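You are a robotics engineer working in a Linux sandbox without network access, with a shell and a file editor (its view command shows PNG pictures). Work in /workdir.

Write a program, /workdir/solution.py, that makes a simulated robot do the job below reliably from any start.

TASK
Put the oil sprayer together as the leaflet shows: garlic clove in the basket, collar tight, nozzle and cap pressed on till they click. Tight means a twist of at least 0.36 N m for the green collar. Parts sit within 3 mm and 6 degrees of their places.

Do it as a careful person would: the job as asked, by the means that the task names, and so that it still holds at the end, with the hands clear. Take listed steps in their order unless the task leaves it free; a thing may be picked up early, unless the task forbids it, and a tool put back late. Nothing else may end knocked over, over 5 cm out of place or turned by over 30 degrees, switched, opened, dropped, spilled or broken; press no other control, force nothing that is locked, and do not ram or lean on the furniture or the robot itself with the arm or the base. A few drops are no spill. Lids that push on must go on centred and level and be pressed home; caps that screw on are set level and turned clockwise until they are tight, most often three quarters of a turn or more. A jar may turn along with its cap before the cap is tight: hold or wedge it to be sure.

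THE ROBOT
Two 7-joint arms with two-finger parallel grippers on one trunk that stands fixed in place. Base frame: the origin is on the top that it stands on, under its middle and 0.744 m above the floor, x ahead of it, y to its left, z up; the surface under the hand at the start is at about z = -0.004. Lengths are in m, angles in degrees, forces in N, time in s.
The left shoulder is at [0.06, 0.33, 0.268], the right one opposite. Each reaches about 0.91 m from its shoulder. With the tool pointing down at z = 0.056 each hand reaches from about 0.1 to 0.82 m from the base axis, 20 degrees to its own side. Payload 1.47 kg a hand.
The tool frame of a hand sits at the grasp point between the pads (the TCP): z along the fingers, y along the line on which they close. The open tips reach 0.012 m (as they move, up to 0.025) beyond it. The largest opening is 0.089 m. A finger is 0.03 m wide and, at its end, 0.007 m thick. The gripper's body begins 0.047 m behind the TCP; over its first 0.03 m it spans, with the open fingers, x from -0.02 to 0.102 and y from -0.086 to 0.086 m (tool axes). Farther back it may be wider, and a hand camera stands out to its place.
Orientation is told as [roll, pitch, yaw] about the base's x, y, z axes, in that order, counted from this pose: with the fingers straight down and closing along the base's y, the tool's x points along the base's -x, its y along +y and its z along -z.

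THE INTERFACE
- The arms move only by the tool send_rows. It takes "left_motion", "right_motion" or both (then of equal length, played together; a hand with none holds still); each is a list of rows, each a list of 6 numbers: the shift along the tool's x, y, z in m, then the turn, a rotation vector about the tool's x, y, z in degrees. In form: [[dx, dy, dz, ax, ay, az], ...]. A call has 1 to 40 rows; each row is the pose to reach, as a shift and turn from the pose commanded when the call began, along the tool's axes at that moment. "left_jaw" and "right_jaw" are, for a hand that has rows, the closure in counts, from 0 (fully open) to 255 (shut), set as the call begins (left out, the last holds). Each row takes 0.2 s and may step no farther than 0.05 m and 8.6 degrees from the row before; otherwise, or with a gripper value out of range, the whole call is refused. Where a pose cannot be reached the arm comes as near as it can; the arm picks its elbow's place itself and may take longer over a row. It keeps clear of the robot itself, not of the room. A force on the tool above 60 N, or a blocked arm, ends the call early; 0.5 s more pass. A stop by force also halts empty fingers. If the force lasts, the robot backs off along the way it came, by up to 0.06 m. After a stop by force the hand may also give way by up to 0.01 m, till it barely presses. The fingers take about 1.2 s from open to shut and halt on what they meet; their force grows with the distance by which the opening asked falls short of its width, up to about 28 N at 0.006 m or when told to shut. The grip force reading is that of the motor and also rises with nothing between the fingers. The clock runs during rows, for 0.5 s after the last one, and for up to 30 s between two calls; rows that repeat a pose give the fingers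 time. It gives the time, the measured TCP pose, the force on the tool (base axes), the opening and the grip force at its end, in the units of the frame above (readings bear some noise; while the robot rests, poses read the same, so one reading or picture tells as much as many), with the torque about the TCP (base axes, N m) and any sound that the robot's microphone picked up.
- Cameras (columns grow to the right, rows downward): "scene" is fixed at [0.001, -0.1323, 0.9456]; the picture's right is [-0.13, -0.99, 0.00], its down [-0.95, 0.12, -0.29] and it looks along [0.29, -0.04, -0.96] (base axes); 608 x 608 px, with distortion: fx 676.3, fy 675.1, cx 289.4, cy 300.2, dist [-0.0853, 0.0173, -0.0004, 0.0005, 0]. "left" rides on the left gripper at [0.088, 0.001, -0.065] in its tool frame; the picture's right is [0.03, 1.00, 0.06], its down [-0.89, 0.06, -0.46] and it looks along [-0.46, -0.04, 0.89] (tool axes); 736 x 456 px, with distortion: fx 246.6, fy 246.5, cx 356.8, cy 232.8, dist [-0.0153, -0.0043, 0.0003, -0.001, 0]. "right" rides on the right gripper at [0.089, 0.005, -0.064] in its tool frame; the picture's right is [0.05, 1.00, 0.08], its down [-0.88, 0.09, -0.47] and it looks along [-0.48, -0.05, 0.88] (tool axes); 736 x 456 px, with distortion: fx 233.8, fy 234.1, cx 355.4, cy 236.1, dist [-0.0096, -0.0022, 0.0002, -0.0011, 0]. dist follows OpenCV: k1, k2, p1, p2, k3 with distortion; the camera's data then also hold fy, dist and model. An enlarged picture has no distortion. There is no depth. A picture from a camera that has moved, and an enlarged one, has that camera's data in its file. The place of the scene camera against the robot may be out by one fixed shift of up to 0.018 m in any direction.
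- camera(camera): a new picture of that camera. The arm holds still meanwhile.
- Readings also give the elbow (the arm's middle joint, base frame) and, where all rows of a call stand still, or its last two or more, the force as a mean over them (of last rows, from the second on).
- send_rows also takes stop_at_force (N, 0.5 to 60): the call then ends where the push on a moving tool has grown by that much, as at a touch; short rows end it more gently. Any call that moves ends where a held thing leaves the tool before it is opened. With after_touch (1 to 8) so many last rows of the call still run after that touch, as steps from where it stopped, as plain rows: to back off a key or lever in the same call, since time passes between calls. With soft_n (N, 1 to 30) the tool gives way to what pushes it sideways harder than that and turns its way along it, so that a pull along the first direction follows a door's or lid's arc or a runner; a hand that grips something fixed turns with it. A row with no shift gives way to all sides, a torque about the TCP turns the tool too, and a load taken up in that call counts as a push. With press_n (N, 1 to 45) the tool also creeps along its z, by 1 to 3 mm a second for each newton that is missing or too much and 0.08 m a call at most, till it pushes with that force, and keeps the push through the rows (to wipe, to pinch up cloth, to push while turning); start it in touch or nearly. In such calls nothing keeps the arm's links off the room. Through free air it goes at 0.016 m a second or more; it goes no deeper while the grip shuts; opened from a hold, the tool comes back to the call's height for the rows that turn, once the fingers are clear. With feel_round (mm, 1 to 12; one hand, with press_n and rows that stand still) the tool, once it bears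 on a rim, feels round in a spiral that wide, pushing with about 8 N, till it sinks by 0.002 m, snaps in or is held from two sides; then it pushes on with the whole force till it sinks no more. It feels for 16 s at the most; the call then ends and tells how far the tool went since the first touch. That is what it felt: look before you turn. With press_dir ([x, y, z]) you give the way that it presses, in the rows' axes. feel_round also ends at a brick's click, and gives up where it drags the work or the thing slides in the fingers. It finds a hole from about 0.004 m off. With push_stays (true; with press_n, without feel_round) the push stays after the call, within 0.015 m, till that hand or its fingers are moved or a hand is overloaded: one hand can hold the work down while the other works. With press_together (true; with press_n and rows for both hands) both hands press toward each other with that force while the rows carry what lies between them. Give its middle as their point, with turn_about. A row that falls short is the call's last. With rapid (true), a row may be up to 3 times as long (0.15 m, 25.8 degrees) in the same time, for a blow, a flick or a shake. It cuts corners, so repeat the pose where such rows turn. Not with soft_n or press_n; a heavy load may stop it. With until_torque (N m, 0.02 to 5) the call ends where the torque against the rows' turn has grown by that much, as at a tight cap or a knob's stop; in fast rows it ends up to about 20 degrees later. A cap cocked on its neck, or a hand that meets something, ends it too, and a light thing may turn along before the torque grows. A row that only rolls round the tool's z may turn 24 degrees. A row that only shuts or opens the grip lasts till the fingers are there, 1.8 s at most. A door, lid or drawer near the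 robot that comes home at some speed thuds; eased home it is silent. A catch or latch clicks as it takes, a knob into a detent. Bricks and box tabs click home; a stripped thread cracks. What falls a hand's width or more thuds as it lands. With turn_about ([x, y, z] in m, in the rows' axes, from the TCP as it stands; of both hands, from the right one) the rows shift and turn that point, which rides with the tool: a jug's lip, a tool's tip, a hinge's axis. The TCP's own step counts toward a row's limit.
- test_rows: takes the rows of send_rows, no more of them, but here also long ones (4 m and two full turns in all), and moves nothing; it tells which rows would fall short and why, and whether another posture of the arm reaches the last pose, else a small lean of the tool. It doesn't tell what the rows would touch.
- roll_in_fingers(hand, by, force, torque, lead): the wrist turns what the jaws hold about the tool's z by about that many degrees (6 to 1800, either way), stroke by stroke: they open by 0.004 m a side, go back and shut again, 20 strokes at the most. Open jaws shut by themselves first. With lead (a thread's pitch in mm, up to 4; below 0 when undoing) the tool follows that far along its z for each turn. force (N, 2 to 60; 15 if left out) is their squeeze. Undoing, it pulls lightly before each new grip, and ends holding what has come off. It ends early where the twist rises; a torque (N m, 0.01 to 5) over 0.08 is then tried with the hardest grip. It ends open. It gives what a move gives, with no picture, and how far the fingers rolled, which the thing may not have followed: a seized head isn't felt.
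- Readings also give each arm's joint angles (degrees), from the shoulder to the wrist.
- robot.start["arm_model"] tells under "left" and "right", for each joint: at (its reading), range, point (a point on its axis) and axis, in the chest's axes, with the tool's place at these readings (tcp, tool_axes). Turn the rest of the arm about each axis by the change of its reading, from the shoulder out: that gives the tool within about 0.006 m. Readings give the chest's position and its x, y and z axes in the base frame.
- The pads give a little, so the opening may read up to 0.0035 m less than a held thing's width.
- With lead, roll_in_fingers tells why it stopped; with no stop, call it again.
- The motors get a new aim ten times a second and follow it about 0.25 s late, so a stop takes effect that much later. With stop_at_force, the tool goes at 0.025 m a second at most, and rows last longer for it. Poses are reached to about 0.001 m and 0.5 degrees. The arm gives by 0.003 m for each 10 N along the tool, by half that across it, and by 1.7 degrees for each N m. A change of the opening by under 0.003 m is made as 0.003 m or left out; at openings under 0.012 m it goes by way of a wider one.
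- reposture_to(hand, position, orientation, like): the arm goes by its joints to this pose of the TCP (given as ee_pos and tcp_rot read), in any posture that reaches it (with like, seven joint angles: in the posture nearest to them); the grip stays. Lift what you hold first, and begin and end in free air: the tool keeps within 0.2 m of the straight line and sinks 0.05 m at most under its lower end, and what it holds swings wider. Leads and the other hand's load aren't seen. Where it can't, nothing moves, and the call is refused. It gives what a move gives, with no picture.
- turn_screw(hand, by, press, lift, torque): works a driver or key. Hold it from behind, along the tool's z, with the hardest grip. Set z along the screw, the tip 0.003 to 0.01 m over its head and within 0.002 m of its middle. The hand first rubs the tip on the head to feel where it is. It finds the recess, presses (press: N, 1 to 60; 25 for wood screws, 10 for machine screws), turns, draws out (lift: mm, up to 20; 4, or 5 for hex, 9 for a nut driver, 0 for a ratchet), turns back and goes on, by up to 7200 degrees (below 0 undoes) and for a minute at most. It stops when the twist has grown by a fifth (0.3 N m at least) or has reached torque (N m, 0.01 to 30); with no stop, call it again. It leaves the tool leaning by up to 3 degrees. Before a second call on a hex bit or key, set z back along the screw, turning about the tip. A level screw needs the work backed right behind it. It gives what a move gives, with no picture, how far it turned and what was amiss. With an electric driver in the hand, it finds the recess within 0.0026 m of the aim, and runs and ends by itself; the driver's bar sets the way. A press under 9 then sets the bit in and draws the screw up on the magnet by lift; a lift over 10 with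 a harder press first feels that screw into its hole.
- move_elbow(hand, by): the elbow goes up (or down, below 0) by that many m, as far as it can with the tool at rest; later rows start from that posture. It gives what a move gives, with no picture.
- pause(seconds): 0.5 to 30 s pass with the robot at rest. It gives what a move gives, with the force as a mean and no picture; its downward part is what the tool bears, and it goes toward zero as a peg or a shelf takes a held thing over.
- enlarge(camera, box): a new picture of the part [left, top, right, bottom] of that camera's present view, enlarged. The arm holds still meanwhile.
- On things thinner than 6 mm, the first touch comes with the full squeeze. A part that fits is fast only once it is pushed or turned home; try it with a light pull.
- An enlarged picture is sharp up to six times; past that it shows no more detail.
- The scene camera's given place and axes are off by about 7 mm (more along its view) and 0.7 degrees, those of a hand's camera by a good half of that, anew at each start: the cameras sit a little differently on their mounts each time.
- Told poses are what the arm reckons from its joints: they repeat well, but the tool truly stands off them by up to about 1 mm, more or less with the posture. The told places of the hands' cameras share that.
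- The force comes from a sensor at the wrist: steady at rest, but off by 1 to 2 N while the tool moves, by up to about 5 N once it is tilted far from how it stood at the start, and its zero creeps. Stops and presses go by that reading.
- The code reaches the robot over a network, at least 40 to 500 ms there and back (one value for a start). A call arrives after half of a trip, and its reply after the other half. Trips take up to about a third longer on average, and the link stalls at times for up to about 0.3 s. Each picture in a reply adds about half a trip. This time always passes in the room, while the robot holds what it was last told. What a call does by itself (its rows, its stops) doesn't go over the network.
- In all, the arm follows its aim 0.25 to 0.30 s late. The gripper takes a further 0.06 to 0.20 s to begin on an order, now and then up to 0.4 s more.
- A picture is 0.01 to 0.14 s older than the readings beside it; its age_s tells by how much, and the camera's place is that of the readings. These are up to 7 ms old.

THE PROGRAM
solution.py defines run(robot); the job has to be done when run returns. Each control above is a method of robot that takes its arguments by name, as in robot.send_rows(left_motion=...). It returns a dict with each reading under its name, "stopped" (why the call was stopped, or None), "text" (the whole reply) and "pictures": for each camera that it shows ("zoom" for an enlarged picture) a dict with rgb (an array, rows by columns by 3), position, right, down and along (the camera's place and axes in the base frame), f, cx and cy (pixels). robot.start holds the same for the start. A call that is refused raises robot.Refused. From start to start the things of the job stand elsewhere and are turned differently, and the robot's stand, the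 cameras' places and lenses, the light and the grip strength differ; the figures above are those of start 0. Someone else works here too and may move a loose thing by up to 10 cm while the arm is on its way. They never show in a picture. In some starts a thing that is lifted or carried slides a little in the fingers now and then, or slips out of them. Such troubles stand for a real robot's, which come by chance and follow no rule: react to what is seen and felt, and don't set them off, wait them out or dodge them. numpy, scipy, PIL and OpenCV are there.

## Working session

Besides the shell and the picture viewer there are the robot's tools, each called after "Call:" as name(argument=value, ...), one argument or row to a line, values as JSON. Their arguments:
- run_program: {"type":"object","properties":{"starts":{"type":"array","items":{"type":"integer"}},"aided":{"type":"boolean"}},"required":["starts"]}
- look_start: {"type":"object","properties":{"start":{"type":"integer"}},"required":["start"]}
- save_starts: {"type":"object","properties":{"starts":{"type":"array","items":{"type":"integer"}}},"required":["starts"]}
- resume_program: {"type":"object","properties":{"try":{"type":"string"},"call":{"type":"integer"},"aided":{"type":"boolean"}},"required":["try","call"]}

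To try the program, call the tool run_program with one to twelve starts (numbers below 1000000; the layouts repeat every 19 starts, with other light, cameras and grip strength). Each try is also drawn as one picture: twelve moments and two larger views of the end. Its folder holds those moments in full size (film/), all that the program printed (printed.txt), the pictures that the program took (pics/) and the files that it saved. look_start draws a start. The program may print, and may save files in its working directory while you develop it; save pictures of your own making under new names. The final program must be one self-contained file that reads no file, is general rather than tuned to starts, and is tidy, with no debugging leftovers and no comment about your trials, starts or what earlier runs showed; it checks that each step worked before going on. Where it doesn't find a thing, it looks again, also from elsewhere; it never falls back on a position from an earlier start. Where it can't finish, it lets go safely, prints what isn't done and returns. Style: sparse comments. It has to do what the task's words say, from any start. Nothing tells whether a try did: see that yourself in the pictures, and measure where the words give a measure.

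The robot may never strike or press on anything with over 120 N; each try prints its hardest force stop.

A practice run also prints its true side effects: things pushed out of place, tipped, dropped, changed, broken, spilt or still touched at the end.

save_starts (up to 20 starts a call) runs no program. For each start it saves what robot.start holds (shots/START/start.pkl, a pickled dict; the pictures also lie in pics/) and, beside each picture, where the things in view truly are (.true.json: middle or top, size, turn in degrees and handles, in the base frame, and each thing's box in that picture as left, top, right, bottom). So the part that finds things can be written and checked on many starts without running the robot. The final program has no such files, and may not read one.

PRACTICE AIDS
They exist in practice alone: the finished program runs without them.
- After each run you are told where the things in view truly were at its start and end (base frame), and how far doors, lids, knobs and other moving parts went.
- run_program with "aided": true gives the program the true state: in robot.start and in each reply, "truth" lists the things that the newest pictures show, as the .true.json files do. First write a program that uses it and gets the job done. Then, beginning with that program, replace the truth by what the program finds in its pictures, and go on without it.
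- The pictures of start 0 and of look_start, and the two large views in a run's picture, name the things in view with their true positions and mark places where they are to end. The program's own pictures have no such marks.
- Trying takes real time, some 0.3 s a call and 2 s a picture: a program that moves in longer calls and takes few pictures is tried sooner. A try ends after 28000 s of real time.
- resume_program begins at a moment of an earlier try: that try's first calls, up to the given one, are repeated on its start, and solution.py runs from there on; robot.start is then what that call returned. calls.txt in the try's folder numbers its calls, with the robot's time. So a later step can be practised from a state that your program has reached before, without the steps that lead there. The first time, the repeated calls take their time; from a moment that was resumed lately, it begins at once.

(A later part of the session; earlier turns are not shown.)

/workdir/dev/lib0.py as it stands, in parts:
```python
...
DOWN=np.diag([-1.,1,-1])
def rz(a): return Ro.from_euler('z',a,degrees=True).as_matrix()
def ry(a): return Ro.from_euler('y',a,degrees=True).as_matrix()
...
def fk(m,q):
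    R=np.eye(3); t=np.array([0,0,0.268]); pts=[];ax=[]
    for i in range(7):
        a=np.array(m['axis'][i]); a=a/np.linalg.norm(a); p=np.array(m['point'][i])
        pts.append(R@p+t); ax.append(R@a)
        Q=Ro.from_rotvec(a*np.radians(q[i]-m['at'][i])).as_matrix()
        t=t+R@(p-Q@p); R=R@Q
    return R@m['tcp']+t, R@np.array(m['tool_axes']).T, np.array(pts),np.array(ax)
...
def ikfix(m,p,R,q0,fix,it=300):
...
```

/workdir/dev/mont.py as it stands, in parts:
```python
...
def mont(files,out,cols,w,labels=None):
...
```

View /tmp/m.png

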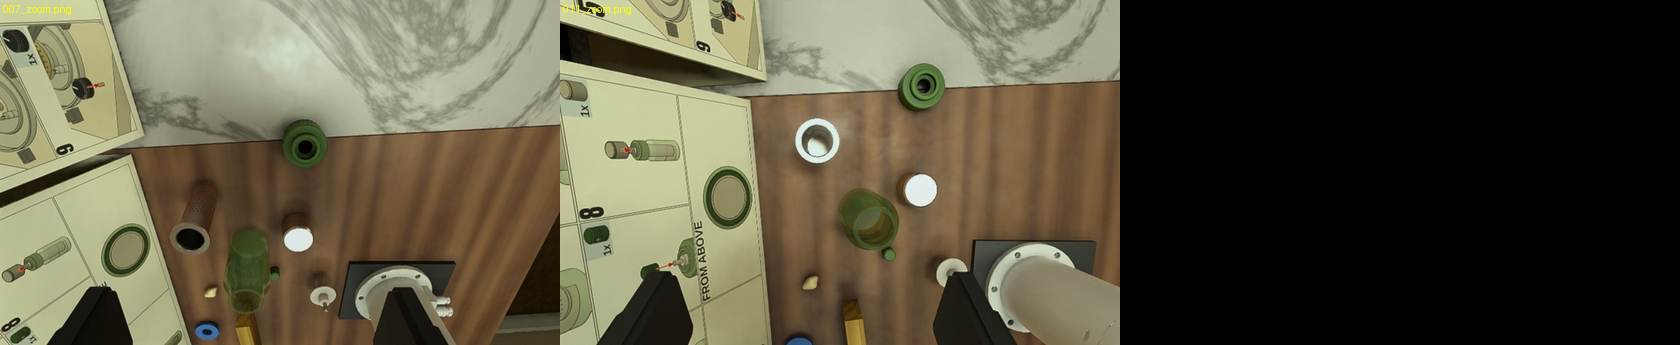

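```bash
cd /workdir && ls -la && cat dev/lib0.py && cat solution.py
```

```text
total 36
drwxr-xr-x  7 agent agent 4096 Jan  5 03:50 .
drwxr-xr-x 22 root  root  4096 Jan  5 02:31 ..
drwxr-xr-x  3 agent agent 4096 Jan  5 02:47 dev
drwxr-xr-x  2 agent agent 4096 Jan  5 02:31 pics
drwxr-xr-x 14 agent agent 4096 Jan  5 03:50 runs
drwxr-xr-x 22 agent agent 4096 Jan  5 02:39 shots
-rw-r--r--  1 agent agent 1017 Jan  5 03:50 solution.py
drwxr-xr-x  3 agent agent 4096 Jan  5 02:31 start0
import numpy as np, time, pickle
from scipy.spatial.transform import Rotation as Ro
np.set_printoptions(precision=4,suppress=True,linewidth=200)
DOWN=np.diag([-1.,1,-1])
def rz(a): return Ro.from_euler('z',a,degrees=True).as_matrix()
def ry(a): return Ro.from_euler('y',a,degrees=True).as_matrix()
def rx(a): return Ro.from_euler('x',a,degrees=True).as_matrix()
def ori(yaw,pitch=0): return rz(yaw)@ry(pitch)@DOWN
def rpy(R): return Ro.from_matrix(R@DOWN).as_euler('xyz',degrees=True)
class Bot:
    def __init__(s,robot): s.r=robot; s.s=dict(robot.start); s.truth={}; s.up(robot.start)
    def up(s,r):
        for t in r.get('truth',[]): s.truth[t['name']]=t
        if 'left_ee_pos' in r: s.s=r
        return r
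    def call(s,n,**k): return s.up(getattr(s.r,n)(**k))
    def pose(s,h): return np.array(s.s[h+'_ee_pos']), Ro.from_euler('xyz',s.s[h+'_tcp_rot'],degrees=True).as_matrix()@DOWN
    def row(s,h,p,R):
        p0,R0=s.pose(h)
        return [float(v) for v in np.r_[R0.T@(np.array(p)-p0),Ro.from_matrix(R0.T@R).as_rotvec(degrees=True)]]
    def move(s,h,p=None,R=None,step=0.04,jaw=None,hold=0,**k):
        p0,R0=s.pose(h)
        p=p0 if p is None else p; R=R0 if R is None else R
        r=np.array(s.row(h,p,R)); n=int(max(1,np.ceil(np.linalg.norm(r[:3])/step),np.ceil(np.linalg.norm(r[3:])/8)))
        n=min(n,40-hold)
        k[h+'_motion']=[(r*(i+1)/n).tolist() for i in range(n)]+[r.tolist()]*hold
        if jaw is not None: k[h+'_jaw']=int(jaw)
        return s.call('send_rows',**k)
    def jaw(s,h,c): return s.call('send_rows',**{h+'_motion':[[0]*6],h+'_jaw':int(c)})
    def brief(s,h,r=None):
        r=r or s.s
        std=('stopped','text','clock','truth','pictures','chest position','chest axes')
        ex={k:v for k,v in r.items() if k not in std and not k.startswith(('left_','right_')) and 'joints allow' not in k}
        return f"{r['clock']} {h[0]} {r[h+'_ee_pos']} {r[h+'_tcp_rot']} F{r[h+'_contact_force']} T{r[h+'_wrist_torque']} gap {r[h+'_finger_gap']} {r[h+'_grasp_force']} q{np.round(r[h+'_joint angles']).astype(int)} {r['stopped'] or ''} {ex or ''}"
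    def zoom(s,cam,c,size,pic=None):
        if cam=='scene': p=s.r.start['pictures']['scene']
        else:
            p=dict(s.r.start['pictures'][cam]); st=s.r.start
            R0=Ro.from_euler('xyz',st[cam+'_tcp_rot'],degrees=True).as_matrix()@DOWN
            p1,R1=s.pose(cam); M=R1@R0.T
            p['position']=p1+M@(p['position']-st[cam+'_ee_pos'])
            for a in ('right','down','along'): p[a]=M@p[a]
        d = np.array(c)-p['position']
        z = d@p['along']; x=d@p['right']/z; y=d@p['down']/z
        r2=x*x+y*y; k=1+p['dist'][0]*r2+p['dist'][1]*r2*r2
        u=p['cx']+p['f']*x*k; v=p['cy']+p['f']*y*k; h=size/2*p['f']/z
        H,W=p['rgb'].shape[:2]
        return s.call('enlarge',camera=cam,box=[int(np.clip(u-h,0,W-10)),int(np.clip(v-h,0,H-10)),int(np.clip(u+h,10,W)),int(np.clip(v+h,10,H))])['pictures']['zoom']
def fk(m,q):
    R=np.eye(3); t=np.array([0,0,0.268]); pts=[];ax=[]
    for i in range(7):
        a=np.array(m['axis'][i]); a=a/np.linalg.norm(a); p=np.array(m['point'][i])
        pts.append(R@p+t); ax.append(R@a)
        Q=Ro.from_rotvec(a*np.radians(q[i]-m['at'][i])).as_matrix()
        t=t+R@(p-Q@p); R=R@Q
    return R@m['tcp']+t, R@np.array(m['tool_axes']).T, np.array(pts),np.array(ax)
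def ik(m,p,R,q0,it=200):
    q=np.array(q0,float); lo,hi=np.array(m['range']).T
    for _ in range(it):
        p1,R1,pts,ax=fk(m,q)
        e=np.r_[p-p1,0.2*Ro.from_matrix(R@R1.T).as_rotvec()]
        if np.linalg.norm(e)<1e-5: break
        J=np.vstack([np.cross(ax,p1-pts).T,0.2*ax.T])
        d=J.T@np.linalg.solve(J@J.T+1e-4*np.eye(6),e)
        d*=min(1,0.15/np.abs(d).max())
        q=np.clip(q+np.degrees(d),lo+2,hi-2)
    return q,np.linalg.norm(e)
def ikfix(m,p,R,q0,fix,it=300):
    q=np.array(q0,float)
    for _ in range(it):
        p1,R1,pts,ax=fk(m,q)
        e=np.r_[p-p1,0.2*Ro.from_matrix(R@R1.T).as_rotvec()]
        if np.linalg.norm(e)<1e-5: break
        J=np.vstack([np.cross(ax,p1-pts).T,0.2*ax.T]); J[:,fix]=0
        d=J.T@np.linalg.solve(J@J.T+1e-5*np.eye(6),e)
        d*=min(1,0.15/np.abs(d).max())
        q=q+np.degrees(d)
    q[[0,2,4,6]]=(q[[0,2,4,6]]+180)%360-180
    return q,np.linalg.norm(e)
import warnings; warnings.simplefilter('ignore')
BASE=np.array([0.06,-0.33])
def tip(g): return 0.012+np.sqrt(0.055**2-(0.035465-(0.0889-g)/2)**2)-0.042039
def wrap(a): return (a+180)%360-180
def cnt(g): return int(np.clip(255*(1-g/0.0889),0,255))
def hd(h): return ori(h+180)
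def pol(p): d=np.array(p[:2])-BASE; return np.degrees(np.arctan2(d[1],d[0])),np.hypot(*d)
class Bot2(Bot):
    flip=None
    def log(s,t,h='right'): print(t,s.brief(h))
    def rep(s,h,p,R,q): return s.call('reposture_to',hand=h,position=list(map(float,p)),orientation=rpy(R).tolist(),like=list(map(float,q)))
    def like(s,p,h,flip):
        az,r=pol(p); m=s.r.start['arm_model']['right']
        if flip: return ikfix(m,p,hd(h),[az+70,-25,-55,140,160,-55,wrap(az-h-160)],4)[0]
        return ikfix(m,p,hd(h),[az,-30,0,150,0,60,wrap(az-h)],2)[0]
    def goto(s,p,h,flip):
        if flip!=s.flip:
            P=[0.35,-0.33,0.29]
            if s.flip is not None: s.travel(P,-90)
            s.rep('right',P,hd(-90),s.like(P,-90,flip)); s.flip=flip
        s.travel(p,h)
    def travel(s,p,h,jaw=None):
        p0,R0=s.pose('right'); h0=np.degrees(np.arctan2(R0[1,0],R0[0,0]))
        a0,r0=pol(p0); a1,r1=pol(p); c=-160 if s.flip else 0
        f0,f1=wrap(h0-a0-c),wrap(h-a1-c)
        dh=a1+f1-a0-f0
        n=int(max(1,np.ceil(abs(dh)/8),np.ceil(np.linalg.norm([np.radians(a1-a0)*max(r0,r1),r1-r0,p[2]-p0[2]])/0.04)))
        pts=[(np.r_[BASE+(r0+(r1-r0)*t)*rz(a0+(a1-a0)*t)[:2,0],p0[2]+(p[2]-p0[2])*t],hd(h0+dh*t)) for t in np.arange(1,n+1)/n]
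        for i in range(0,n,21):
            s.call('send_rows',right_motion=[s.row('right',*x) for x in pts[i:i+21]])
    def T(s,n): return [t for k,t in s.truth.items() if k.endswith(n)][0]
    def tr(s,*ns): print('   ',*[(n,s.T(n)['centre'],s.T(n)['yaw'],s.T(n)['tilt'],s.T(n)['foot_top_z']) for n in ns])
    G=dict(bottle=(.042,.104,.118),basket=(.040,.099,.107),clove=(.016,.002,.014),seal=(.041,.004,.011),pump=(.015,.045,.071),collar=(.052,.008,.032),nozzle=(.016,.004,.017),cap=(.042,.014,.039))
    def setup(s):
        t=s.T('bottle'); s.z0=t['foot_top_z'][0]; s.k=t['size'][2]/0.118
        s.flip=abs(s.s['right_joint angles'][4])>100
    def pick(s,n,h,flip=None):
        w,th,H=np.array(s.G[n])*s.k
        c=np.array(s.T(n)['centre'])
        s.goto([c[0],c[1],0.2],h,pol(c)[1]<0.23 if flip is None else flip)
        s.jaw('right',cnt(w+0.018))
        t=s.T(n); c=np.array(t['centre']); z=max(t['foot_top_z'][0],s.z0)+th+tip(w)
        s.move('right',[c[0],c[1],z+0.035],hd(h))
        s.move('right',[c[0],c[1],z],hd(h),stop_at_force=5)
        s.jaw('right',255); s.log(n+' grip'); s.tr(n)
        s.drop=th+tip(w); s.w=w
        s.move('right',[c[0],c[1],max(0.2,s.z0+0.14+s.drop)]); s.log('lift')
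    def over(s,n,zb,h,off=(0,0)):
        W=np.array(s.T('bottle')['centre'])
        s.travel([W[0],W[1],max(s.pose('right')[0][2],s.z0+zb*s.k+s.drop+0.02)],h)
        d=s.pose('right')[0][:2]-s.T(n)['centre'][:2]
        s.move('right',np.r_[W[:2]+d+off,s.z0+zb*s.k+s.drop+0.004],hd(h)); s.log('over'); s.tr(n,'bottle')
    def down(s,n,zb,f=5):
        p,R=s.pose('right'); z=s.z0+zb*s.k+s.drop
        s.move('right',[p[0],p[1],z-0.003],R,step=0.004,stop_at_force=f); s.log('down (%.4f)'%z); s.tr(n,'bottle')
    def let(s,n):
        s.jaw('right',cnt(s.w+0.016)); s.log('open'); p,R=s.pose('right'); s.move('right',[p[0],p[1],0.23]); s.tr(n,'bottle')
def brief(s,h,r=None):
    r=r or s.s
    std=('stopped','text','clock','truth','pictures','chest position','chest axes','stops so far')
    ex={k[:60]:str(v)[:200] for k,v in r.items() if k not in std and not k.startswith(('left_','right_','stopped in')) and 'joints allow' not in k}
    f=lambda v,m=1,d=1:' '.join(f'{x*m:.{d}f}' for x in v)
    st=(r['stopped'] or '').split('; the commanded')[0].replace('the force on the tool changed by as much as was asked','touch').replace('stopped in ','')
    return f"{r['clock']} {h[0]} [{f(r[h+'_ee_pos'],1000)}] [{f(r[h+'_tcp_rot'])}] F[{f(r[h+'_contact_force'])}] T[{f(r[h+'_wrist_torque'],1,2)}] g{r[h+'_finger_gap']*1000:.1f} {st} {ex or ''}"
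Bot.brief=brief
def call(s,n,**k):
    r=s.up(getattr(s.r,n)(**k))
    if 'left the tool' in (r['stopped'] or '') or 'passed its limit' in (r['stopped'] or ''): print(s.brief('right')); raise StopIteration
    return r
Bot2.call=call
import sys; sys.path.insert(0,'/workdir/dev')
from lib0 import *
def run(robot):
  try:
    b=Bot2(robot); b.flip=False; out=[]
    b.move('left',[0.33,0.28,0.36])
    p,R=b.pose('right'); b.move('right',[p[0],p[1],0.38])
    b.rep('right',[0.3,-0.6,0.36],hd(-90),b.like([0.3,-0.6,0.36],-90,False))
    c=robot.start['pictures']['right']
    for x,y,h,pitch in ((0.28,-0.62,-90,0),(0.35,-0.44,-90,25),(0.28,-0.36,-90,0),(0.33,-0.08,-90,25),(0.38,-0.12,0,0),(0.38,-0.46,0,0),(0.30,-0.56,90,25),(0.35,-0.33,90,0),(0.29,-0.24,90,25),(0.33,0.0,90,0)):
        b.travel([x,y,0.30],h)
        b.move('right',[x,y,0.30],hd(h)@ry(pitch),hold=1)
        f=c['f']; v=c['cy']-(f*0.15 if pitch==0 else f*0.1); hh=f*228/400; ww=f*368/400
        q=b.call('enlarge',camera='right',box=[int(c['cx']-ww),int(max(0,v-hh)),int(c['cx']+ww),int(v+hh)])['pictures']['zoom']
        out.append((*b.pose('right'),q)); b.log(np.round(b.s['right_joint angles']))
    pickle.dump((out,b.truth),open('out.pkl','wb'))
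  finally: print(' '*3000)
```

```bash
cd /workdir && ls runs dev shots && ls runs/013_start7 runs/013_start7/pics && cat runs/013_start7/printed.txt | cut -c1-400 | head -40
```

```text
dev:
__pycache__
lib0.py
mont.py
ortho.py
starts.py
tri.py

runs:
002_start12
003_start9
004_start12
005_start12
006_start15
007_start15
008_start12
009_start12
010_start12
011_start12
012_start12
013_start7

shots:
0
1
10
11
12
13
14
15
16
17
18
19
2
3
4
5
6
7
8
9
runs/013_start7:
calls.txt
film
film.png
pics
printed.txt
solution.py

runs/013_start7/pics:
000_left.json
000_left.png
000_right.json
000_right.png
000_scene.json
000_scene.png
007_zoom.json
007_zoom.png
011_zoom.json
011_zoom.png
[-48. -22.  -4. 127.  -2.  75.  39.] 8.0 r [280.4 -620.5 300.3] [0.1 0.2 89.7] F[0.2 0.2 -0.7] T[-0.02 0.04 0.00] g88.8  
[-40. -44.  28. 143.  -5.  70.  73.] 11.4 r [349.8 -440.5 300.0] [-0.1 25.0 90.2] F[0.2 0.0 -0.4] T[-0.03 0.04 -0.01] g88.8  
                                                                                                                                                                                                                                                                                                                                                                                                                
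Traceback (most recent call last):
  File "solution.py", line 11, in run
    b.travel([x,y,0.30],h)
    ~~~~~~~~^^^^^^^^^^^^^^
  File "/workdir/dev/lib0.py", line 109, in travel
    s.call('send_rows',right_motion=[s.row('right',*x) for x in pts[i:i+21]])
    ~~~~~~^^^^^^^^^^^^^^^^^^^^^^^^^^^^^^^^^^^^^^^^^^^^^^^^^^^^^^^^^^^^^^^^^^^
  File "/workdir/dev/lib0.py", line 146, in call
    r=s.up(getattr(s.r,n)(**k))
           ~~~~~~~~~~~~~~^^^^^
Refused: row 1 steps farther than a row can; nothing moved
```

View /workdir/runs/013_start7/pics/011_zoom.png

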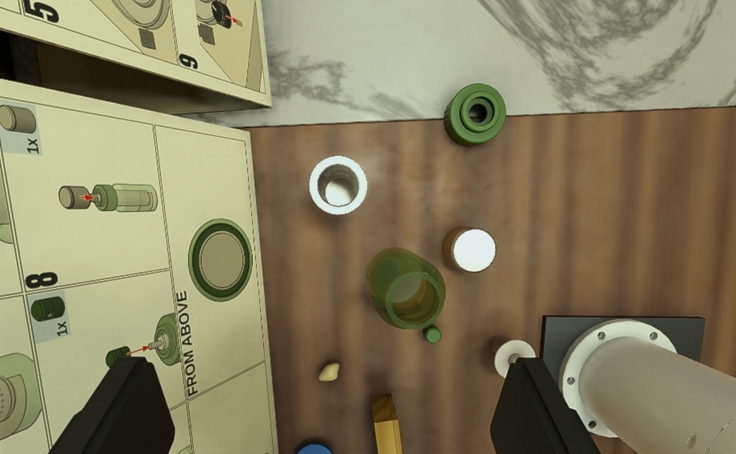

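View /workdir/start0/pics/000_scene.png

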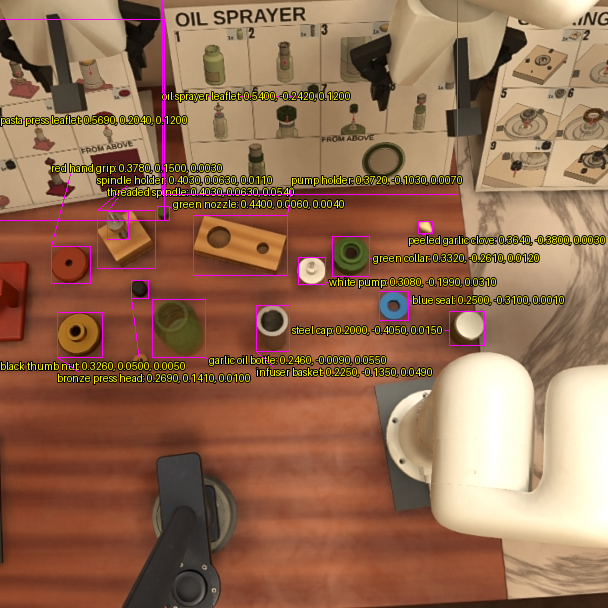

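```bash
cd /workdir && cat dev/starts.py dev/mont.py dev/ortho.py; cat shots/0/pics/000_scene.true.json | head -60
```

```text
import pickle,numpy as np,json,glob
from scipy.spatial.transform import Rotation as Ro
np.set_printoptions(precision=3,suppress=True,linewidth=200)
R0=np.diag([-1.,1,-1])
for s in range(20):
    d=pickle.load(open(f'shots/{s}/start.pkl','rb'))
    for h in ('right','left'):
        R=Ro.from_euler('xyz',d[h+'_tcp_rot'],degrees=True).as_matrix()@R0
        p=d['pictures'][h]
        print(s,h[0],np.array(d[h+'_ee_pos']),np.round(d[h+'_tcp_rot']).astype(int),np.round(d[h+'_joint angles']).astype(int),R.T@(p['position']-d[h+'_ee_pos']),np.round(R.T@p['along'],2),p['f'],p['dist'][0])
    p=d['pictures']['scene']
    print('    ',p['position'],p['f'],p['rgb'].shape,d['pictures']['right']['rgb'].shape,d['arm_model']['right']['point'][0],d['arm_model']['left']['point'][0],d['pictures']['right']['model'])
import sys
from PIL import Image, ImageDraw
def mont(files,out,cols,w,labels=None):
    ims=[Image.open(f).convert('RGB') if isinstance(f,str) else Image.fromarray(f) for f in files]
    ims=[i.resize((w,int(i.height*w/i.width)),Image.LANCZOS) for i in ims]
    h=max(i.height for i in ims)
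    rows=(len(ims)+cols-1)//cols
    m=Image.new('RGB',(cols*w,rows*h))
    for k,i in enumerate(ims):
        m.paste(i,((k%cols)*w,(k//cols)*h))
        if labels: ImageDraw.Draw(m).text(((k%cols)*w+3,(k//cols)*h+3),str(labels[k]),fill=(255,255,0))
    m.save(out)
if __name__=='__main__':
    mont(sys.argv[4:],sys.argv[1],int(sys.argv[2]),int(sys.argv[3]),[f.split('/')[-1] for f in sys.argv[4:]])
import pickle,sys,cv2,numpy as np
from mont import mont
def ortho(p,R,q,ax,u0,u1,v0,v1,res,grid):
    U,V=np.meshgrid(np.arange(u0,u1,res),np.arange(v0,v1,res))
    d=p+U[...,None]*R[:,ax]/1000+V[...,None]*R[:,2]/1000-q['position']
    z=d@q['along']
    im=cv2.remap(q['rgb'],(q['cx']+q['f']*(d@q['right'])/z).astype('f'),(q['cy']+q['f']*(d@q['down'])/z).astype('f'),cv2.INTER_CUBIC)
    o=im.copy()
    for u in range(int(np.ceil(u0/grid))*grid,u1,grid):
        x=int(round((u-u0)/res)); cv2.line(o,(x,0),(x,9999),(0,255,255),1)
    for u in range(int(np.ceil(v0/grid))*grid,v1,grid):
        x=int(round((u-v0)/res)); cv2.line(o,(0,x),(9999,x),(0,255,255),1)
    im=cv2.addWeighted(im,0.7,o,0.3,0)
    for u in range(int(np.ceil(u0/grid))*grid,u1,grid):
        cv2.putText(im,str(u),(int((u-u0)/res)-8,12),0,0.35,(255,255,0))
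    for u in range(int(np.ceil(v0/grid))*grid,v1,grid):
        cv2.putText(im,str(u),(0,int((u-v0)/res)+4),0,0.35,(255,255,0))
    return im
{"time_s": 0.0, "things": [{"name": "garlic oil bottle", "centre": [0.246, -0.009, 0.055], "size": [0.058, 0.058, 0.118], "yaw": 112.0, "tilt": 0, "foot_top_z": [-0.004, 0.114], "box": [152, 299, 205, 357]}, {"name": "infuser basket", "centre": [0.225, -0.135, 0.049], "size": [0.041, 0.041, 0.107], "yaw": 9.0, "tilt": 0, "foot_top_z": [-0.004, 0.103], "box": [256, 305, 289, 351]}, {"name": "peeled garlic clove", "centre": [0.364, -0.38, 0.003], "size": [0.024, 0.016, 0.014], "yaw": -146.0, "tilt": 0, "foot_top_z": [-0.004, 0.01], "box": [418, 221, 432, 233]}, {"name": "blue seal", "centre": [0.25, -0.31, 0.001], "size": [0.041, 0.041, 0.011], "yaw": -92.0, "tilt": 0, "foot_top_z": [-0.004, 0.007], "box": [379, 291, 408, 320]}, {"name": "white pump", "centre": [0.308, -0.199, 0.031], "size": [0.039, 0.039, 0.071], "yaw": -4.0, "tilt": 0, "foot_top_z": [-0.004, 0.067], "box": [298, 257, 325, 284]}, {"name": "green collar", "centre": [0.332, -0.261, 0.012], "size": [0.052, 0.052, 0.032], "yaw": 171.0, "tilt": 0, "foot_top_z": [-0.004, 0.028], "box": [332, 236, 369, 276]}, {"name": "green nozzle", "centre": [0.44, 0.006, 0.004], "size": [0.016, 0.016, 0.017], "yaw": 148.0, "tilt": 0, "foot_top_z": [-0.004, 0.013], "box": [157, 206, 169, 220]}, {"name": "steel cap", "centre": [0.2, -0.405, 0.015], "size": [0.042, 0.042, 0.039], "yaw": -159.0, "tilt": 0, "foot_top_z": [-0.004, 0.035], "box": [449, 311, 484, 345]}, {"name": "threaded spindle", "centre": [0.403, 0.063, 0.054], "size": [0.025, 0.025, 0.105], "yaw": 116.0, "tilt": 0, "foot_top_z": [0.001, 0.106], "box": [107, 211, 128, 239]}, {"name": "oil sprayer leaflet", "centre": [0.54,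 -0.242, 0.12], "size": [0.392, 0.18, 0.248], "yaw": -95.0, "tilt": 0, "foot_top_z": [-0.004, 0.243], "box": [162, -2, 457, 194]}, {"name": "spindle holder", "centre": [0.403, 0.063, 0.011], "size": [0.058, 0.058, 0.031], "yaw": -64.0, "tilt": 0, "foot_top_z": [-0.004, 0.027], "box": [97, 210, 155, 268]}, {"name": "pasta press leaflet", "centre": [0.569, 0.204, 0.12], "size": [0.392, 0.18, 0.248], "yaw": -89.0, "tilt": 0, "foot_top_z": [-0.004, 0.243], "box": [-36, 19, 164, 220]}, {"name": "black thumb nut", "centre": [0.326, 0.05, 0.005], "size": [0.023, 0.023, 0.018], "yaw": 100.0, "tilt": 0, "foot_top_z": [-0.004, 0.013], "box": [131, 280, 148, 298]}, {"name": "pump holder", "centre": [0.372, -0.103, 0.007], "size": [0.126, 0.056, 0.022], "yaw": -113.0, "tilt": 0, "foot_top_z": [-0.004, 0.018], "box": [193, 215, 287, 275]}, {"name": "red hand grip", "centre": [0.378, 0.15, 0.003], "size": [0.056, 0.056, 0.015], "yaw": -95.0, "tilt": 0, "foot_top_z": [-0.004, 0.01], "box": [51, 246, 90, 283]}, {"name": "bronze press head", "centre": [0.269, 0.141, 0.01], "size": [0.062, 0.062, 0.029], "yaw": 96.0, "tilt": 0, "foot_top_z": [-0.004, 0.025], "box": [57, 312, 102, 357]}]}
```

```bash
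cd /workdir && cat > dev/layouts.py <<'E'
import json,glob,numpy as np,cv2
def things(s):
    T={}
    for f in glob.glob(f'/workdir/shots/{s}/pics/*.true.json'):
        for t in json.load(open(f))['things']: T[t['name']]=t
    return T
if __name__=='__main__':
    from mont import mont
    ims=[]
    for s in range(19):
        im=np.full((330,600,3),255,np.uint8)
        P=lambda x,y:(int((0.45-y)*500),int((0.66-x)*500))
        for y in np.arange(-.7,.45,.1): cv2.line(im,P(0,y),P(.66,y),(225,225,225) if abs(y)>.01 else (150,150,150))
        for x in np.arange(0,.66,.1): cv2.line(im,P(x,-.75),P(x,.45),(225,225,225))
        for n,t in things(s).items():
            c=t['centre'];a=np.radians(t['yaw']);w,l,h=t['size']
            mine=any(n.endswith(k) for k in 'bottle basket clove seal pump collar nozzle cap'.split())
            col=(200,0,0) if mine else (0,0,200)
            if abs(w-l)<.002 and 'holder' not in n: cv2.circle(im,P(*c[:2]),int(w*250),col)
            else:
                R=np.array([[np.cos(a),-np.sin(a)],[np.sin(a),np.cos(a)]])
                cv2.polylines(im,[np.array([P(*(c[:2]+R@[i*w/2,j*l/2])) for i,j in((1,1),(1,-1),(-1,-1),(-1,1))])],True,col)
            cv2.putText(im,n.split()[-1][:4]+('' if mine else str(int(h*1000))),P(c[0],c[1]+.02),0,.35,(0,0,0))
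        for y in(-.33,.33): cv2.circle(im,P(.06,y),32,(0,0,0))
        cv2.putText(im,str(s),(5,320),0,.7,(0,0,0))
        ims.append(im)
    mont(ims,'/workdir/pics/layouts.png',4,500)
E
cd dev && python3 layouts.py
```

```text
(no output)
```

View /workdir/pics/layouts.png

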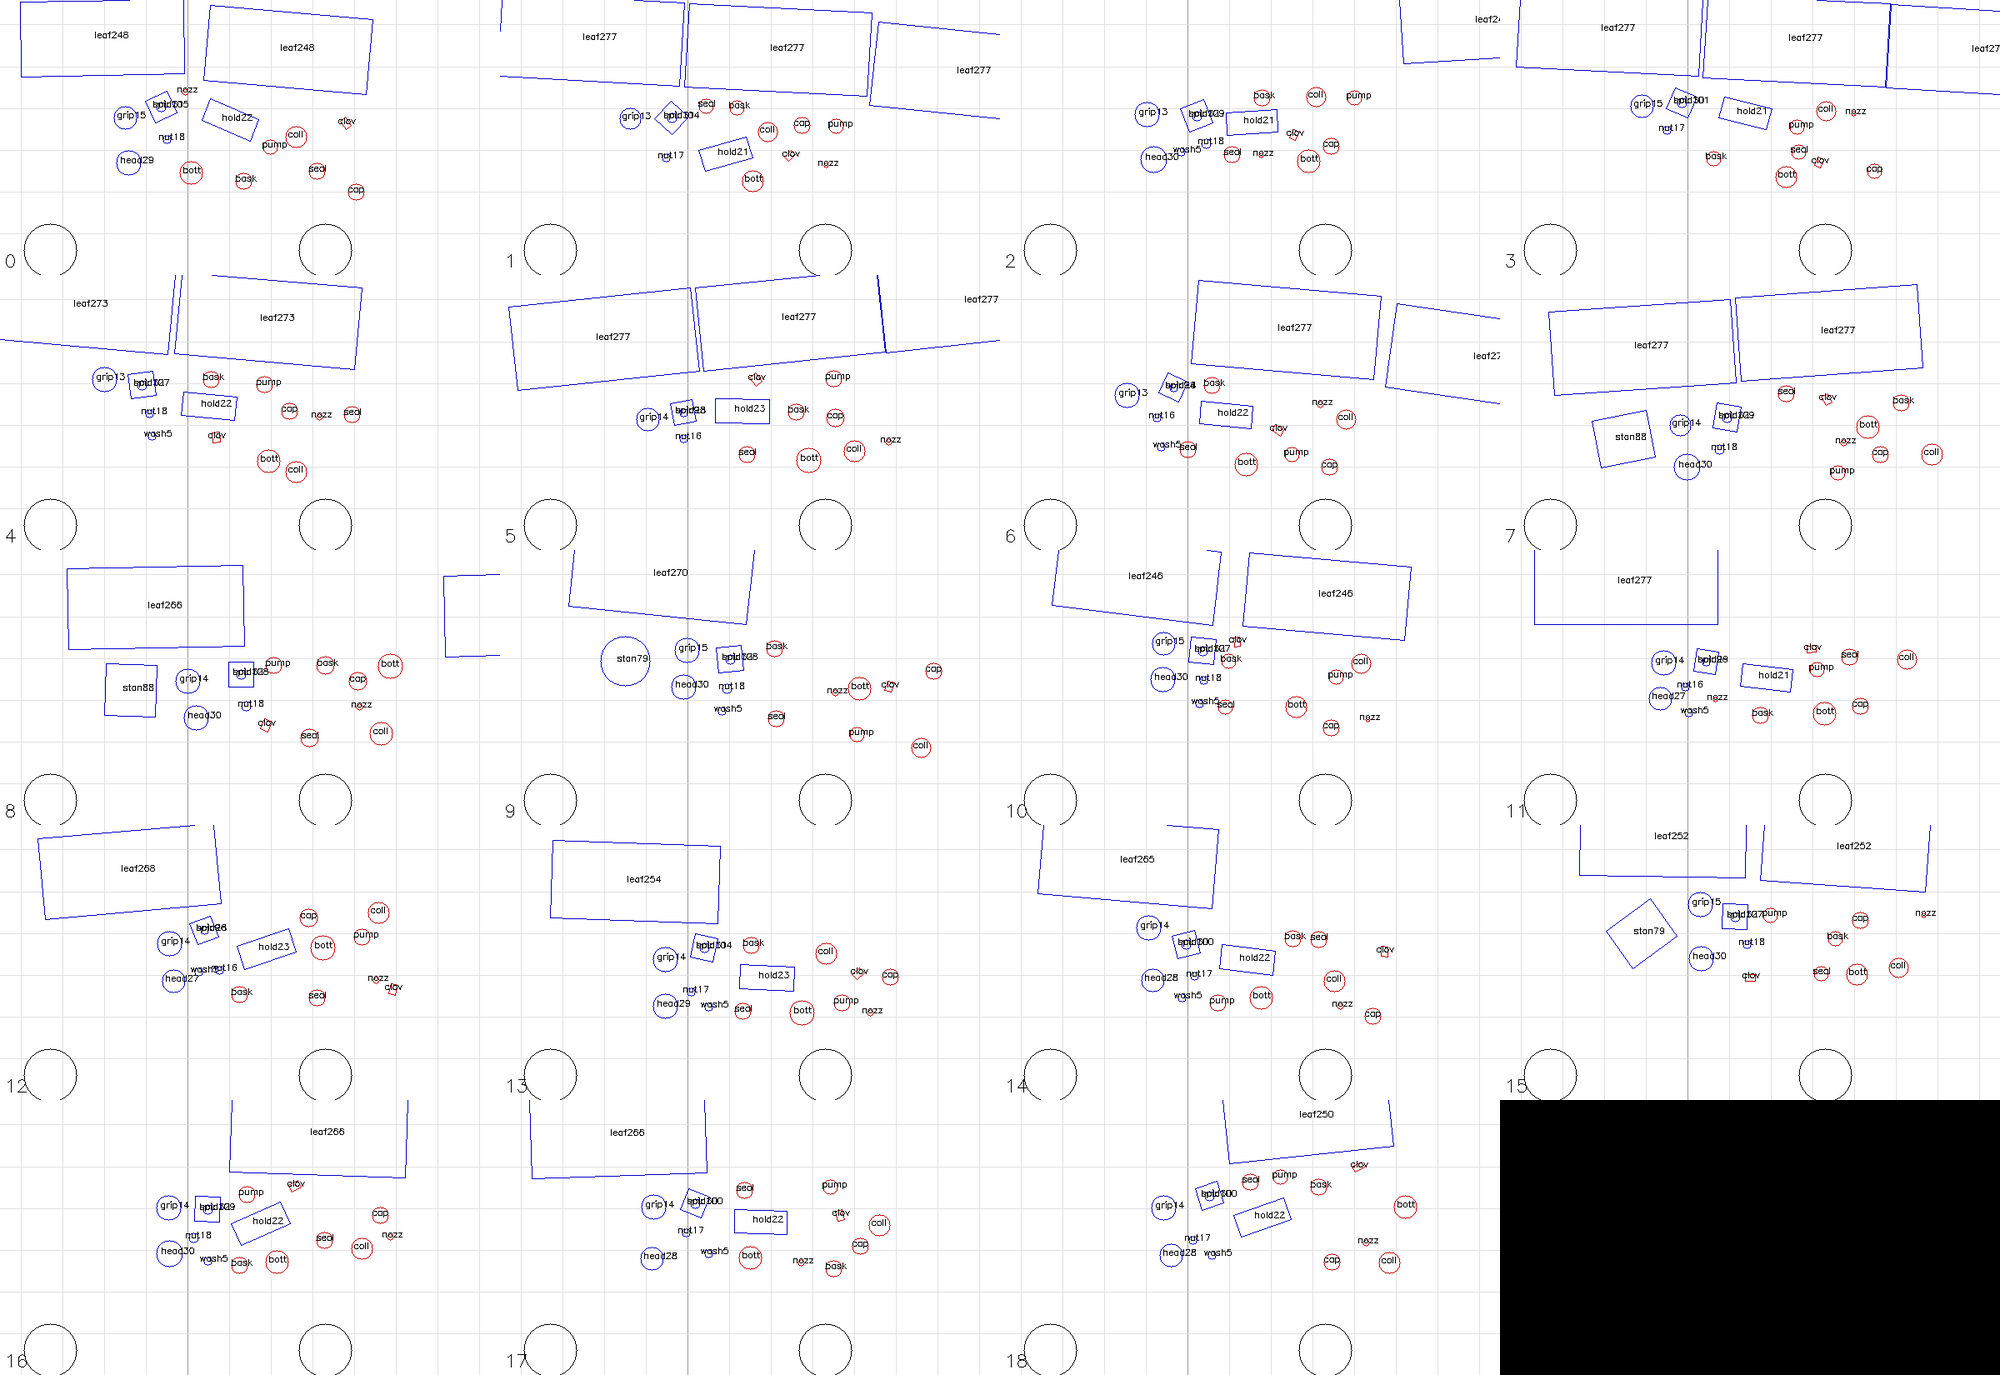

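```bash
cd /workdir && cat > dev/leftreach.py <<'E'
from lib0 import *
d=pickle.load(open('/workdir/shots/12/start.pkl','rb'))
m=d['arm_model']['left']; print(np.array(m['range']).T); print(np.array(m['point'])); print(m['at'])
lo,hi=np.array(m['range']).T
def best(W,az,z=0.07):
    R=rz(az)@ry(-90)@DOWN@rz(180); p=np.r_[W,z]-0.008*R[:,2]
    out=[]
    for j7 in (-160,-150,-135,-120,-100,160,140,120):
        q,e=ikfix(m,p,R,[102,43,-36*np.sign(-j7),157,164*np.sign(-j7),110,j7],6,it=60)
        if e<1e-3: out.append((np.minimum(q-lo,hi-q).min(),q))
    return max(out,key=lambda t:t[0]) if out else (-99,None)
mm,q=best((0.19,-0.07),-97); print(mm,q); print(fk(m,q)[2])
for W in ((0.17,-0.07),(0.17,-0.12),(0.19,-0.07),(0.19,-0.12),(0.22,-0.1),(0.25,-0.1),(0.25,-0.15),(0.25,-0.2),(0.3,-0.2),(0.3,-0.3),(0.3,-0.4),(0.25,0.0)):
    print(W,[(az,int(best(W,az)[0])) for az in (-110,-100,-90,-80,-70)])
E
cd dev && time python3 leftreach.py
```

```text
[[-175. -116. -175.   -3. -175.  -95. -175.]
 [ 175.  118.  175.  181.  175.  178.  175.]]
[[ 0.06    0.33    0.    ]
 [ 0.06    0.33    0.    ]
 [ 0.0693  0.3206  0.2927]
 [ 0.1044  0.2816  0.2904]
 [ 0.3389  0.0207  0.275 ]
 [ 0.3389  0.0207  0.275 ]
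 [ 0.3898 -0.0359  0.1781]]
[45.05, 2.59, 3.01, 102.68, -0.23, 74.67, -131.83]
22.57459391215845 [-48.6517  95.4254  62.0925 149.6725 103.4922  11.5835 140.    ]
[[0.06   0.33   0.268 ]
 [0.06   0.33   0.268 ]
 [0.2527 0.5489 0.2403]
 [0.2861 0.5166 0.2158]
 [0.2695 0.177  0.1282]
 [0.2695 0.177  0.1282]
 [0.2092 0.0866 0.07  ]]
(0.17, -0.07) [(-110, 22), (-100, 19), (-90, 23), (-80, 22), (-70, 18)]
(0.17, -0.12) [(-110, 22), (-100, 31), (-90, 29), (-80, 28), (-70, 24)]
(0.19, -0.07) [(-110, 25), (-100, 20), (-90, 26), (-80, 24), (-70, 19)]
(0.19, -0.12) [(-110, 25), (-100, 23), (-90, 32), (-80, 30), (-70, 26)]
(0.22, -0.1) [(-110, 25), (-100, 18), (-90, 33), (-80, 31), (-70, 26)]
(0.25, -0.1) [(-110, 25), (-100, 23), (-90, 31), (-80, 31), (-70, 29)]
(0.25, -0.15) [(-110, 25), (-100, 22), (-90, 35), (-80, 35), (-70, 33)]
(0.25, -0.2) [(-110, 25), (-100, 21), (-90, 35), (-80, 33), (-70, 27)]
(0.3, -0.2) [(-110, 25), (-100, 25), (-90, 25), (-80, 35), (-70, 30)]
(0.3, -0.3) [(-110, 25), (-100, 25), (-90, 24), (-80, 32), (-70, 23)]
(0.3, -0.4) [(-110, 27), (-100, 25), (-90, 15), (-80, 29), (-70, 22)]
(0.25, 0.0) [(-110, 22), (-100, 22), (-90, 18), (-80, 22), (-70, 20)]
real	0m2.386s
user	0m2.295s
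sys	0m0.073s
```

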